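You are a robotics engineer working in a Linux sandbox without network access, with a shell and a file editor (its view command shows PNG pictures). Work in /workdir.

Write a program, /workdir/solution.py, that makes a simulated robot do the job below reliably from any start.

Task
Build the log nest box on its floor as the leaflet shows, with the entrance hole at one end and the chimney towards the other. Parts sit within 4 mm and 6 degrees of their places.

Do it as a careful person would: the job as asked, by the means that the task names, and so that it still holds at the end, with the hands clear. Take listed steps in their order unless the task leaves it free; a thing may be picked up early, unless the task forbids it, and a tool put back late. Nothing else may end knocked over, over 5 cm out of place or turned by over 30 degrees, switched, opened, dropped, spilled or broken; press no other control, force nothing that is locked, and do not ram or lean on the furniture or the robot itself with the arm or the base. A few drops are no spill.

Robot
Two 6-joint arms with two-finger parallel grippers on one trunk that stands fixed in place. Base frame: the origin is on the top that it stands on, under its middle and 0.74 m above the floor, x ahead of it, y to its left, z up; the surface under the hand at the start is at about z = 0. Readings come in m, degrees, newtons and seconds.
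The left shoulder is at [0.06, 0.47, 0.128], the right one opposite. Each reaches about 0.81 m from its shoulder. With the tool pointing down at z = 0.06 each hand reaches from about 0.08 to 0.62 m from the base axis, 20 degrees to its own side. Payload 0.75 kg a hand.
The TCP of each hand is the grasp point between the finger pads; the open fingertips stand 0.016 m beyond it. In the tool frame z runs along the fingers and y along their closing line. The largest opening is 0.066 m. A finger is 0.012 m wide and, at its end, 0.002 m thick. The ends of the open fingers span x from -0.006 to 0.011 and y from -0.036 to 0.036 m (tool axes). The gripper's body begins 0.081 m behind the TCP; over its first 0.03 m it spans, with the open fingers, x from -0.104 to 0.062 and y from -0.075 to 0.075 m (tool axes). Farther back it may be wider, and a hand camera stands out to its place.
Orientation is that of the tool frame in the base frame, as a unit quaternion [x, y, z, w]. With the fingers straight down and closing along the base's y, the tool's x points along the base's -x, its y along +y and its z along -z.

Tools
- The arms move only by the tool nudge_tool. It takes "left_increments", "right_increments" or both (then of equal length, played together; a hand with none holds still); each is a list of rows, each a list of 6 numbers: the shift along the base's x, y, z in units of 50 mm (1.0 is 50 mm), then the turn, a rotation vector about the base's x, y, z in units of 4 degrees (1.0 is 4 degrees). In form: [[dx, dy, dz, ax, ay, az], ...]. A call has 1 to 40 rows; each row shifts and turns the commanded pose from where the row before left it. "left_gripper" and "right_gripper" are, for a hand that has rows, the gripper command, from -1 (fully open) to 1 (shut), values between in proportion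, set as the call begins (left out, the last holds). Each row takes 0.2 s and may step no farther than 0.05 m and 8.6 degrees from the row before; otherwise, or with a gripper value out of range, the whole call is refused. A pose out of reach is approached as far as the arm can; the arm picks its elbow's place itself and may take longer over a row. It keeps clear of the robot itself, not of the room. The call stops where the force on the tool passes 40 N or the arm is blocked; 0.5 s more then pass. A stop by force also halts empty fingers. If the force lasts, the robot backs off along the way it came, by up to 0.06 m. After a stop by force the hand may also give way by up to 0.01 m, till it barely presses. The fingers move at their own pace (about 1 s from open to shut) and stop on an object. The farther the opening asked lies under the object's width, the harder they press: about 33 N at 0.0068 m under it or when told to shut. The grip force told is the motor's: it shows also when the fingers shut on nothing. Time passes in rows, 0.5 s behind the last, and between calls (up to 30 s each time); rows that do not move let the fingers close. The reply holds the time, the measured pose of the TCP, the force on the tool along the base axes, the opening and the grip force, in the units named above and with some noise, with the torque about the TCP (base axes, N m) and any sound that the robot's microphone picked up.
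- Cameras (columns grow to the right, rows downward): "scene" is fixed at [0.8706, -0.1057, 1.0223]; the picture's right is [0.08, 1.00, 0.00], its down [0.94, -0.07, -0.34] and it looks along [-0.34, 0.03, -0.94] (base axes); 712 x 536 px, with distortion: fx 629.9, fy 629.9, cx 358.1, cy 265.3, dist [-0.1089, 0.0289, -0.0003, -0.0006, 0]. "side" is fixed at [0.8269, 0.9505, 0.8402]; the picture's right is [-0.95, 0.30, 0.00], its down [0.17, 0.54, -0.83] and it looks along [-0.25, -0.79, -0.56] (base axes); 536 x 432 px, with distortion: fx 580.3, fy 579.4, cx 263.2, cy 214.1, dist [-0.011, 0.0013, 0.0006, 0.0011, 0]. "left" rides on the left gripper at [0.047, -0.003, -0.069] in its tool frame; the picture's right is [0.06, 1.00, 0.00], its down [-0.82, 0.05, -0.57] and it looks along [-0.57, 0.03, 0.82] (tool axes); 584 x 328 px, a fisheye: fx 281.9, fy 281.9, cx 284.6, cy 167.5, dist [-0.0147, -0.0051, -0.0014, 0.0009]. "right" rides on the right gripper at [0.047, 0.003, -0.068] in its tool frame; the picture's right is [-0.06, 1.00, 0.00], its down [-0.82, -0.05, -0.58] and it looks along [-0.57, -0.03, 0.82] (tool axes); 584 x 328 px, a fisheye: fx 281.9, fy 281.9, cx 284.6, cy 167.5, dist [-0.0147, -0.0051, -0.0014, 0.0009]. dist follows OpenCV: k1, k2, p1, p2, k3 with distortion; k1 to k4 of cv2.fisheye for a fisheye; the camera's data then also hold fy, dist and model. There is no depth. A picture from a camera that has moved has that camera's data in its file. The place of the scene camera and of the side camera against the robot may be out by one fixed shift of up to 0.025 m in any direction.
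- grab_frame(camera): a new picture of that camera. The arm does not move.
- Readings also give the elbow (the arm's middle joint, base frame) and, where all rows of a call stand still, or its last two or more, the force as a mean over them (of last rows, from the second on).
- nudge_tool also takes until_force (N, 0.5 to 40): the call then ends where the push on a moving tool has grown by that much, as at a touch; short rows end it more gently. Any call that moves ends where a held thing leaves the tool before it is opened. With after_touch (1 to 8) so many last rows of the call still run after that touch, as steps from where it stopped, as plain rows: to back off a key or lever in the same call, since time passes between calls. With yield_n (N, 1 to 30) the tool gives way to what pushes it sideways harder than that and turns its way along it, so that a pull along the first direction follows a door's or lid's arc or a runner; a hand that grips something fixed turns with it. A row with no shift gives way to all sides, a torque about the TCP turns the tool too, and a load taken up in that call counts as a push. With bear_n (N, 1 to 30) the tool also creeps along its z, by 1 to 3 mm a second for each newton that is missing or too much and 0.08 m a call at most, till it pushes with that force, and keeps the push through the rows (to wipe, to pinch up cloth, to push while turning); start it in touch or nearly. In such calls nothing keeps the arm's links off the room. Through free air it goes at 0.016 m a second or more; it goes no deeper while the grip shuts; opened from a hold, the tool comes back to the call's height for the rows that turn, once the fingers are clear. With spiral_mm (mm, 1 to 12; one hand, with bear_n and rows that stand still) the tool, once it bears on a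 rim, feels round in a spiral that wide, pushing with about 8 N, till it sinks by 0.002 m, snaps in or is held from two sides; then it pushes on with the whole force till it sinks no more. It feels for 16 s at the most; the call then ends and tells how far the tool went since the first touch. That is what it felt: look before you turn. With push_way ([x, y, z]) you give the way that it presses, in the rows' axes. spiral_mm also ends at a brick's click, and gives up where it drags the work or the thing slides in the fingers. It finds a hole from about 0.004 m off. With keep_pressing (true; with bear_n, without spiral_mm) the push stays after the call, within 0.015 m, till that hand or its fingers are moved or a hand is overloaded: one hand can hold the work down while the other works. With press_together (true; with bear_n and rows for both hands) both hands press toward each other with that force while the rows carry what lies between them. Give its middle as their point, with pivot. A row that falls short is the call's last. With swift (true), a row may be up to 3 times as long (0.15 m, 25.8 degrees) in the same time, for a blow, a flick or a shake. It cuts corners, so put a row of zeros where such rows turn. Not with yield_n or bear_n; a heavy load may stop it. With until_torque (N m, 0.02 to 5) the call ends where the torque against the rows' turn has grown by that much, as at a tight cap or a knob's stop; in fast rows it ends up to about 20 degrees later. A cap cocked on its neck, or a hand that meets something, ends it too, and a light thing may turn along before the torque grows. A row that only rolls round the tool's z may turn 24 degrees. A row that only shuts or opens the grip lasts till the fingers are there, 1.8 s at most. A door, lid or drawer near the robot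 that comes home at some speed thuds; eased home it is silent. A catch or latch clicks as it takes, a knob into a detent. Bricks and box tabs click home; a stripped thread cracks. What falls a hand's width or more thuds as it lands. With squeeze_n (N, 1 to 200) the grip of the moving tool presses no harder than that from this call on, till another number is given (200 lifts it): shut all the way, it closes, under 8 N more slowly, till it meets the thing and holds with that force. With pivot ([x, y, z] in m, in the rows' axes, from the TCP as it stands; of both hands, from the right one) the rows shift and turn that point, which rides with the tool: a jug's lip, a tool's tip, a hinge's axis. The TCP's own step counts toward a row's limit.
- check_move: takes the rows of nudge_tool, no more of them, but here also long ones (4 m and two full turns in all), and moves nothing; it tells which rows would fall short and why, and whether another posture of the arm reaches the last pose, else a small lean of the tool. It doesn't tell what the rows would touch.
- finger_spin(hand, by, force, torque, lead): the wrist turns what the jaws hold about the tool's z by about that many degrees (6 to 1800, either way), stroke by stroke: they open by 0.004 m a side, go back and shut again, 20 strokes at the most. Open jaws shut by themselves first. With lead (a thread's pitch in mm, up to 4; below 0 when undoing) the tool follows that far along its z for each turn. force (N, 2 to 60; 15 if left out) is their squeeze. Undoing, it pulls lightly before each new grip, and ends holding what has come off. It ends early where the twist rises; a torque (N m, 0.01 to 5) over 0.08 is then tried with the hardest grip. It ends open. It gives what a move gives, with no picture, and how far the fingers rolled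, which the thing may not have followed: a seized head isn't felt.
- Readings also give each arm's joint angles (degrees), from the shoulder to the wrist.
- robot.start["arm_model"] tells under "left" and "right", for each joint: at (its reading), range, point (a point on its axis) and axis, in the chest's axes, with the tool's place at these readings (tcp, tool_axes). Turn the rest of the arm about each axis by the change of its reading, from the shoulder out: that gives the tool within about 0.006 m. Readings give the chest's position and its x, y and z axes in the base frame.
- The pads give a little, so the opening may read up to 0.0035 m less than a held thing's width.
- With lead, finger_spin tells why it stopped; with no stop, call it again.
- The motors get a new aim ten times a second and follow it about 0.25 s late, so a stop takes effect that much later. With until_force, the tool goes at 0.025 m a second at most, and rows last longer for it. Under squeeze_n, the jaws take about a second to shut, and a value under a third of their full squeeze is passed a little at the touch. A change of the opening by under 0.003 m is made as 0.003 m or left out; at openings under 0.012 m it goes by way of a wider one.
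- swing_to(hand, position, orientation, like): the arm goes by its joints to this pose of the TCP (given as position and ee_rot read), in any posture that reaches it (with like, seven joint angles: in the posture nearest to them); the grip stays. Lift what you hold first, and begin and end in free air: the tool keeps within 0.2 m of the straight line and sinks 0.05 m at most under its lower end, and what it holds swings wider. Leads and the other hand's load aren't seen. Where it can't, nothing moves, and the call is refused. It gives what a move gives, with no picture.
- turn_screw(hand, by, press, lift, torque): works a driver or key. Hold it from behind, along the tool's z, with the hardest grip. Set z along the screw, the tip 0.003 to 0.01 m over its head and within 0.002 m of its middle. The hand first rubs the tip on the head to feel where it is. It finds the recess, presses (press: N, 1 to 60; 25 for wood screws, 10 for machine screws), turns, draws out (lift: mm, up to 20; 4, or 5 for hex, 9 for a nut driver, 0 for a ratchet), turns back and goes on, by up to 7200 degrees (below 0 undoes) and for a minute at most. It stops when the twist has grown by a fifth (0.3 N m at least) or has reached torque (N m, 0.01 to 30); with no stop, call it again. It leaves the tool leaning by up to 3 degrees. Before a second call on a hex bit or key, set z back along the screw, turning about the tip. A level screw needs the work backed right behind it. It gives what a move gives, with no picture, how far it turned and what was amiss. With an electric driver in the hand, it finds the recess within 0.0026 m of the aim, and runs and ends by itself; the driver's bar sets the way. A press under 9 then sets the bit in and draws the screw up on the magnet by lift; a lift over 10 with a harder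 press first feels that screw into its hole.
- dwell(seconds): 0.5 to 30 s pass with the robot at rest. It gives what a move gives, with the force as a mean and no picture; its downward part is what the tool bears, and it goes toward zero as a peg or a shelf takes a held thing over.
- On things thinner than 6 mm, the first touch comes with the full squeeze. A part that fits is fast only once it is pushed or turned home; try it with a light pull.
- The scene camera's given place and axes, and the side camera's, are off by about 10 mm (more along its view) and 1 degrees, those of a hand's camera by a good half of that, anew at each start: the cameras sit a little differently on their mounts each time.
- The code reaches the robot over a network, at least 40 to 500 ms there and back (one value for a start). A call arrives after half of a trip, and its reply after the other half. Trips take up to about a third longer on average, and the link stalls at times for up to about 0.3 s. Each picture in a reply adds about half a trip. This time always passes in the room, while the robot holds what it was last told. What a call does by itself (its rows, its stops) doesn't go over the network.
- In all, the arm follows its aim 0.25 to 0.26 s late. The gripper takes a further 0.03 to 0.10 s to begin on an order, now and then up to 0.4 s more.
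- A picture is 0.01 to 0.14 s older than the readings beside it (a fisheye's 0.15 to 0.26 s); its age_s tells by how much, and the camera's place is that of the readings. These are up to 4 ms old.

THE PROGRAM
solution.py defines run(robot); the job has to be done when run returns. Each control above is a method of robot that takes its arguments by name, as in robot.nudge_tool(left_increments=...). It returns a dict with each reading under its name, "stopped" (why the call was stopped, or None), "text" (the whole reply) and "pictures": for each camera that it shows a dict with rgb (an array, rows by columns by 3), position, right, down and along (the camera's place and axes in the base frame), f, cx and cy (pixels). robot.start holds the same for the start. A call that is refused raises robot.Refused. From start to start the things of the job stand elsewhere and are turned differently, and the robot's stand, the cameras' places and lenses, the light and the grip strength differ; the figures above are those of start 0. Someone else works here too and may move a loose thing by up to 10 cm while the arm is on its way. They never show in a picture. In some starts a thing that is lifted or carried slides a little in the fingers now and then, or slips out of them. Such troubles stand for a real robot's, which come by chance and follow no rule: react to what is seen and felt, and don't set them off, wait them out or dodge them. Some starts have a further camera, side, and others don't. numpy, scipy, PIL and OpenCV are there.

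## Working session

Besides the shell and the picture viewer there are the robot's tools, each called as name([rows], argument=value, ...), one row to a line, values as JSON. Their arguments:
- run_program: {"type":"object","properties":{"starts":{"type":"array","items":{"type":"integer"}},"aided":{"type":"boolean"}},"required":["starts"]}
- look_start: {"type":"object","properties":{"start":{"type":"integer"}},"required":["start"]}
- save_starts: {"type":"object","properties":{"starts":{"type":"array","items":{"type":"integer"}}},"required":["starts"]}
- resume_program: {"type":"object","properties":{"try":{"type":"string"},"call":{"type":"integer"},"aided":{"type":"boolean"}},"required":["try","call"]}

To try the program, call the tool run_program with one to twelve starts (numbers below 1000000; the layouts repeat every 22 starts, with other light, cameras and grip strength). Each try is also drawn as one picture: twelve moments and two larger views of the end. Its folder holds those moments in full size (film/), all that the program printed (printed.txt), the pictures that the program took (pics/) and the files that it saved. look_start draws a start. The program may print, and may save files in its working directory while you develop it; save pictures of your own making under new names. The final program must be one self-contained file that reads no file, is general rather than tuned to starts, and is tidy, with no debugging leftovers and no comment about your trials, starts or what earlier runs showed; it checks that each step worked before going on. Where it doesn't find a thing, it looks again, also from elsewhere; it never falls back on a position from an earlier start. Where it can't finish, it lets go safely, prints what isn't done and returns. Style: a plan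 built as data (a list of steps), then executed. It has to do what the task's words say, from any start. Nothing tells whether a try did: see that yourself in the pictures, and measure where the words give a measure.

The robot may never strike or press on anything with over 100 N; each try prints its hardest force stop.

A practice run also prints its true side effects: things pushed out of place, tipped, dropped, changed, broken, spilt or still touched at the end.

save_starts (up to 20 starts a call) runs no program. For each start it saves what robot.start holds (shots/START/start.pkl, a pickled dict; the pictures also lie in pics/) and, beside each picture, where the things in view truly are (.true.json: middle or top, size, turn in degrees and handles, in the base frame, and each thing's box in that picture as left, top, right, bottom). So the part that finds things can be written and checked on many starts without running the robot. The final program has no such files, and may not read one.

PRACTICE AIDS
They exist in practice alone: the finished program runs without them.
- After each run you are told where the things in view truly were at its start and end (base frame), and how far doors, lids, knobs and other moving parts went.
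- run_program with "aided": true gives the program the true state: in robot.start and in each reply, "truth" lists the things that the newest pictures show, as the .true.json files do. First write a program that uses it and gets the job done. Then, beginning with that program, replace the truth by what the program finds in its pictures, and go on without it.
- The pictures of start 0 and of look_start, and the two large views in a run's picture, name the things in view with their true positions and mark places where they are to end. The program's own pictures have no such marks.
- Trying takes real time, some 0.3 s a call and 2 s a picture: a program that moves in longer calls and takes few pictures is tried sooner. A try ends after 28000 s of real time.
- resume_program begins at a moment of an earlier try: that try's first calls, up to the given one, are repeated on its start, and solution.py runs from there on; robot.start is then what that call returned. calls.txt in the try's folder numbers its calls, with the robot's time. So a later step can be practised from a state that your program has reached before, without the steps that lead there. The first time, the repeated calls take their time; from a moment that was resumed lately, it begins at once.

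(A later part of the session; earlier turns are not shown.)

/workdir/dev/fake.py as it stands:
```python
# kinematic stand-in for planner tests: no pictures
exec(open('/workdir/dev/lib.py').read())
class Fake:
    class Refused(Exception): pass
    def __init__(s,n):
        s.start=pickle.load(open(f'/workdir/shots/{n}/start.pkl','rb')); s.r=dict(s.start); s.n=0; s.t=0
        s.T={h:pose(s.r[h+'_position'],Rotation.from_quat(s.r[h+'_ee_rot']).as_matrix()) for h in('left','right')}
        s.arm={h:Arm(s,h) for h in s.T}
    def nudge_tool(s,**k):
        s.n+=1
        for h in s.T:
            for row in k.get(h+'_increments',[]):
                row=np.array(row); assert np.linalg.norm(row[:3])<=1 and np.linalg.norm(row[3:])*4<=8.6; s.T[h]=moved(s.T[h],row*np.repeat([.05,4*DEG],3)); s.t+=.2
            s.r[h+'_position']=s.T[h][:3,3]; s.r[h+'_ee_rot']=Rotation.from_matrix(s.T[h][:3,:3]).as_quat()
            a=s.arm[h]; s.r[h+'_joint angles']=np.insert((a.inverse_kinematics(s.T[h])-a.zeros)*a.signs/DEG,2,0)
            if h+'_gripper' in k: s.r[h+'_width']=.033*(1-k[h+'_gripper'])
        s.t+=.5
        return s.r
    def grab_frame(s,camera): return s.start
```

```bash
cd /workdir; mkdir -p /workdir/dev/src022 && cp src/*.py dev/src022/; for f in src/*.py; do awk -v f=$(basename $f | cut -c1) 'length>120{print f":"NR":"length}' $f; done | tr '\n' ' '; cat dev/debug.py | head -80; cat dev/lib.py | head -30; cat dev/u8.py; cat dev/ed.py
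```

```text
b:60:131 b:76:125 b:112:132 b:122:132 b:123:124 b:125:126 c:10:137 c:11:122 c:74:127 c:110:123 c:129:122 c:144:135 c:183:121 c:194:129 c:243:121 c:253:123 c:268:128 d:53:130 d:63:129 d:72:122 d:79:129 d:87:124 d:106:127 d:113:140 d:135:125 d:137:141 d:142:124 d:147:127 d:157:121 d:172:146 d:181:130 d:184:133 d:201:122 d:224:132 d:233:142 d:243:137 e:3:121 e:27:123 e:60:127 e:207:122 e:228:123 e:235:129 e:242:123 e:286:127 f:5:138 f:75:122 f:77:121 f:79:121 f:84:121 f:114:132 f:122:123 f:129:125 f:164:132 f:205:136 f:214:135 f:219:128 f:232:128 f:234:126 f:252:126 f:283:137 f:291:121 f:293:135 f:298:130 f:309:124 f:316:132 f:318:132 f:330:133 f:336:130 f:375:121 g:26:138 g:39:133 g:102:124 g:109:124 g:120:135 g:125:142 g:148:122 g:155:136 g:157:135 g:164:140 g:165:125 g:170:126 g:177:126 g:203:134 g:217:129 g:224:121 g:227:125 g:229:136 h:19:126 h:32:139 h:33:145 h:73:132 h:83:124 h:86:133 h:90:123 h:124:128 h:139:127 h:217:132 h:245:137 h:270:126 h:322:142 h:325:125 h:354:145 h:368:125 h:387:129 h:390:134 

# ================================================================ development only
import pickle, time, traceback, os
np.set_printoptions(linewidth=220, suppress=True, precision=1)
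TRUTH = {}
class Spy:
    def __init__(s, robot):
        s.robot, s.start, s.Refused, s.n, s.tape, s.t = robot, robot.start, robot.Refused, 0, [], 0
        s.truth = robot.start.get('truth')
    def __getattr__(s, name):
        def call(**k):
            r = getattr(s.robot, name)(**k); s.n += 1; s.t = r.get('time', s.t)
            if r.get('truth'): s.truth = r['truth']
            q = {a: b for a, b in r.items() if a != 'text'}
            if q.get('pictures'): q['pictures'] = {c: {**p, 'rgb': None} for c, p in q['pictures'].items()}
            s.tape.append((name, k, q))
            if r.get('stopped'): log('STOPPED', r['stopped'], r.get('text', '')[:300])
            return r
        return call
SPY = None
def log(*a):
    with open('log.txt', 'a') as f: print('[%d %.0fs]' % (SPY.n, SPY.t), *a, file=f)
_adjust = Bench.adjust
def adjust(self, views, above=None):
    pred = {a: v.T for a, v in views.items()}; grips = {a: a.grip for a in views if a.load}; old = {t: t.T for t in self.things}
    t = time.process_time(); sup = _adjust(self, views, above)
    s = ' +S' if above else ''
    for a, v in views.items():
        s += ' %s %d/%d d%s' % (a.side[0], sup[v].found, sup[v].expected, six(gap(v.T @ inverse(a.mount), pred[a] @ inverse(a.mount))))
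        if a in grips: s += ' load %d/%d g%s' % (sup[a.load].found, sup[a.load].expected, six(gap(a.grip, grips[a])))
    if self.the('floor'): s += ' floor %d/%d' % (sup[self.the('floor')].found, sup[self.the('floor')].expected)
    for th in self.things:
        if sup[th].poor: s += ' POOR %s %d/%d w%.2f' % (th.kind, sup[th].found, sup[th].expected, sup[th].weakest)
        elif not self.holder(th) and distance(th.T, old[th])[0] > .003: s += ' MOVED %s %s' % (th.kind, six(gap(th.T, old[th])))
    log('look', s, '%.1fs' % (time.process_time() - t))
    os.makedirs('ov', exist_ok=True); k = len(os.listdir('ov'))
    cv2.imwrite('ov/%04d_%02d.jpg' % (SPY.n, k % 100), np.hstack([overlay(v, self.things, 1.)[::-1, ::-1] for v in views.values()]))
    return sup
Bench.adjust = adjust
_move = Arm.move
def move(self, *goals, **k):
    q0 = self.q; _move(self, *goals, **k)
    log('  move', self.side[0], len(goals), np.array2string((goals[-1] - q0) / DEG, precision=1), 'err', np.array2string((self.q - goals[-1]) / DEG, precision=2))
Arm.move = move
def traced(cls, name):
    f = getattr(cls, name, None)
    if f is None: return
    def g(self, *a, **k):
        log('>', name, *[getattr(x, 'side', None) or getattr(x, 'kind', None) or (x if isinstance(x, str) else '') for x in a]); return f(self, *a, **k)
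    setattr(cls, name, g)
for n in 'lose calibrate park peer hunt'.split(): traced(Bench, n)
_glance = Bench.glance
def glance(self, camera='scene'):
    old = {t: t.T for t in self.things}; _glance(self, camera)
    os.makedirs('ov', exist_ok=True); cv2.imwrite('ov/%04d_g.jpg' % SPY.n, overlay(self.overview, self.things, 1.))
    log('glance', camera, *['%s %s %s' % ('NEW' if t not in old else 'RELOCATED', t.kind, t.T[:3, 3] * 1e3) for t in self.things if t not in old or t.T is not old[t]], *['MISSING %s' % k for k in self.missing if self.missing[k]])
Bench.glance = glance
def report(bench, only=None):
    if not SPY.truth: return
    tr = truth_things(SPY.truth); f = bench.the('floor'); tf = [t for t in tr if t.kind == 'floor']
    if not tf: return
    F = min((tf[0].T, tf[0].T @ turn('z', 180)), key=lambda T: distance(T, f.T)[1])
    for t in tr:
        c = [x for x in bench.things if x.kind[-3:] == t.kind[-3:]]
        if not c: continue
        rel = inverse(F) @ t.T
        if np.abs(rel[:2, 3]).max() > .075: continue
        x = min(c, key=lambda x: np.linalg.norm((inverse(f.T) @ x.T - rel)[:3, 3])); e = inverse(f.T) @ x.T
        if only in (None, x): log('   truth', t.kind, rel[:3, 3] * 1e3, t.raw['tilt'], 'est err', six(min((gap(e @ turn('z', a), rel) for a in (0, 180)), key=lambda g: abs(g[5]))))
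for n in 'take set_in put_down let_go watch clear_away recover centre'.split(): traced(Builder, n)
_misfit = misfit
def misfit(thing, seat):
    m = _misfit(thing, seat)
    if thing not in BUILDER.done.values() or np.abs(m).max() > .002: log('misfit', thing.kind, m.mean(0) * 1e3, 'dz %.1f' % ((m[0, 2] - m[1, 2]) * 1e3))
    return m
_init = Builder.__init__
def init(self, robot):
    global BUILDER
    BUILDER = self; _init(self, robot)
import glob,pickle,json,sys,time
for f in sorted(glob.glob('/workdir/src/*.py')): exec(compile(open(f).read(),f,'exec'))
exec(open('/workdir/dev/tools.py').read())
np.set_printoptions(linewidth=220,suppress=True,precision=2)
# dry run of the planner with perfect perception
exec(open('/workdir/dev/fake.py').read())
import traceback
class Good: poor=False; doubtful=False; good=True; expected=100
def dry(n,verbose):
    r=Fake(n); B=Builder(r); b=B.bench
    for a in b.arms: a.sag_and_play=lambda q:(0,0); a.aim=a.inverse_kinematics(r.T[a.side]); a.learn_drag=lambda *k:None
    def survey():
        b.first_sight('scene')
        raw=json.load(open(f'shots/{n}/pics/000_scene.true.json'))['things']
        tr=truth_things(raw); f=[t for t in tr if t.kind=='floor'][0]; d=f.T[:3,3]-b.the('floor').T[:3,3]
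        keep=[t for t in b.things if t.kind in('board','leaflet','roof','chimney') or n==20 and 'gable' in t.kind]
        if n==20: tr=[t for t in tr if 'gable' not in t.kind]
        for t in keep: t.T=shift(d[0],d[1])@t.T
        b.things=keep+tr; b.close_up=View(r.start['pictures']['left'])
        for k in b.missing: b.missing[k]=0
        for arm in b.arms: arm.move(arm.raised(arm.q, 80 * MM), b.parked(arm), opening=FULL_WIDTH)
    b.survey=survey; b.glance=lambda:None; b.inspect=lambda:None
    class S(dict):
        def __missing__(s,k): return Good
    b.look=lambda *a:S()
    def watched(arm):
        def move(*goals,**k):
            import sys as _s; who=_s._getframe(1).f_code.co_name; worst=[1,1]
            if who=='travel':
                for a,c in zip((arm.q,)+goals,goals):
                    for q in np.linspace(a,c,8):
                        worst[0]=min(worst[0],clearance(arm.body(q)+arm.cargo(q),arm.other.body()+arm.other.cargo(),.03))
                if worst[0]<.014: out.append('NEAR%.0f'%(worst[0]*1e3)); cnt['near%.0f'%(worst[0]*1e3)]+=1
            Arm.move(arm,*goals,**k)
        arm.move=move
    for a in b.arms: watched(a)
    so=Arm.set_opening
    tk=B.take; out=[]; cnt=collections.Counter()
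    def take(arm,thing,g,op):
        h=b.holder(thing); h and out.append('gap%.0f'%(1e3*clearance(gripper(inverse(h.grip),h.thickness),gripper(g.T,op))))
        arm.set_opening=lambda w,**k:so(arm,w or g.thickness-.002); p=apply(g.T,PINCH); z=g.T[:3,2]; cnt['hand' if b.holder(thing) else 'pick']+=1
        out.append('%s%s%s(%d,%d) o%d l%d c%d w%d'%('>' if b.holder(thing) else '',arm.side[0].upper(),thing.kind[:3],*thing.T[:2,3]*1e3,p[0]*1e3,round(np.arctan2(z[0],-z[2])/DEG),round(np.arcsin(z[1])/DEG),op*1e3)); tk(arm,thing,g,op)
    B.take=take
    B.lower=lambda arm,T,*a,**k:arm.move(arm.joints_for(T@inverse(arm.grip)))
    co=B.carry_out
    def carry(st):
        t1=time.time()
        try: co(st)
        except Trouble as e:
            cnt['trouble']+=1
            print(n,'TROUBLE',st.stage,e,out[-2:],[f.name for f in traceback.extract_tb(e.__traceback__)][1:])
            if cnt['trouble']>1: raise KeyboardInterrupt
            raise
        if verbose: print(st.stage,st in B.done,out,'%.1fs'%(time.time()-t1),r.n,int(r.t)); out.clear()
    B.carry_out=carry
    t=time.time(); left='?'
    import os
    FROM=int(os.environ.get('FROM',0))
    if FROM:
        B.prepare()
        for st in PLAN:
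            if st.stage<FROM:
                th=[x for x in b.loose() if x.kind==st.kind][0]; th.T=b.the('floor').T@st.place; th.doubt=SEATED
                b.built[th]=next(p for o,p in B.done.items() if o.stage==st.on); B.done[st]=th
    try: left=len(B.build())
    except KeyboardInterrupt: pass
    print(n,'left',left,dict(cnt),*(out if FROM else []),'cpu %.0f'%(time.time()-t),'sim',int(r.t),flush=True); return B
import os
if os.environ.get('ALONG'): GRASPS['roof']=grasps('roof',[(a,82) for a in eval(os.environ['ALONG'])],28)
for n in sys.argv[1:]: B=dry(int(n),len(sys.argv)==2)
def sub(path, old, new):
    path = path if '/' in path else [p for p in __import__('glob').glob('/workdir/src/*.py') if p.split('/')[-1][0] == path][0]
    s = open(path).read()
    assert s.count(old) == 1, (path, old, s.count(old))
    open(path, 'w').write(s.replace(old, new))
def between(path, a, b, new):
    path = path if '/' in path else [p for p in __import__('glob').glob('/workdir/src/*.py') if p.split('/')[-1][0] == path][0]
    s = open(path).read()
    assert s.count(a) == 1, (path, a, s.count(a))
    i = s.index(a); j = s.index(b, i) if b else len(s)
    open(path, 'w').write(s[:i] + new + s[j:])
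```

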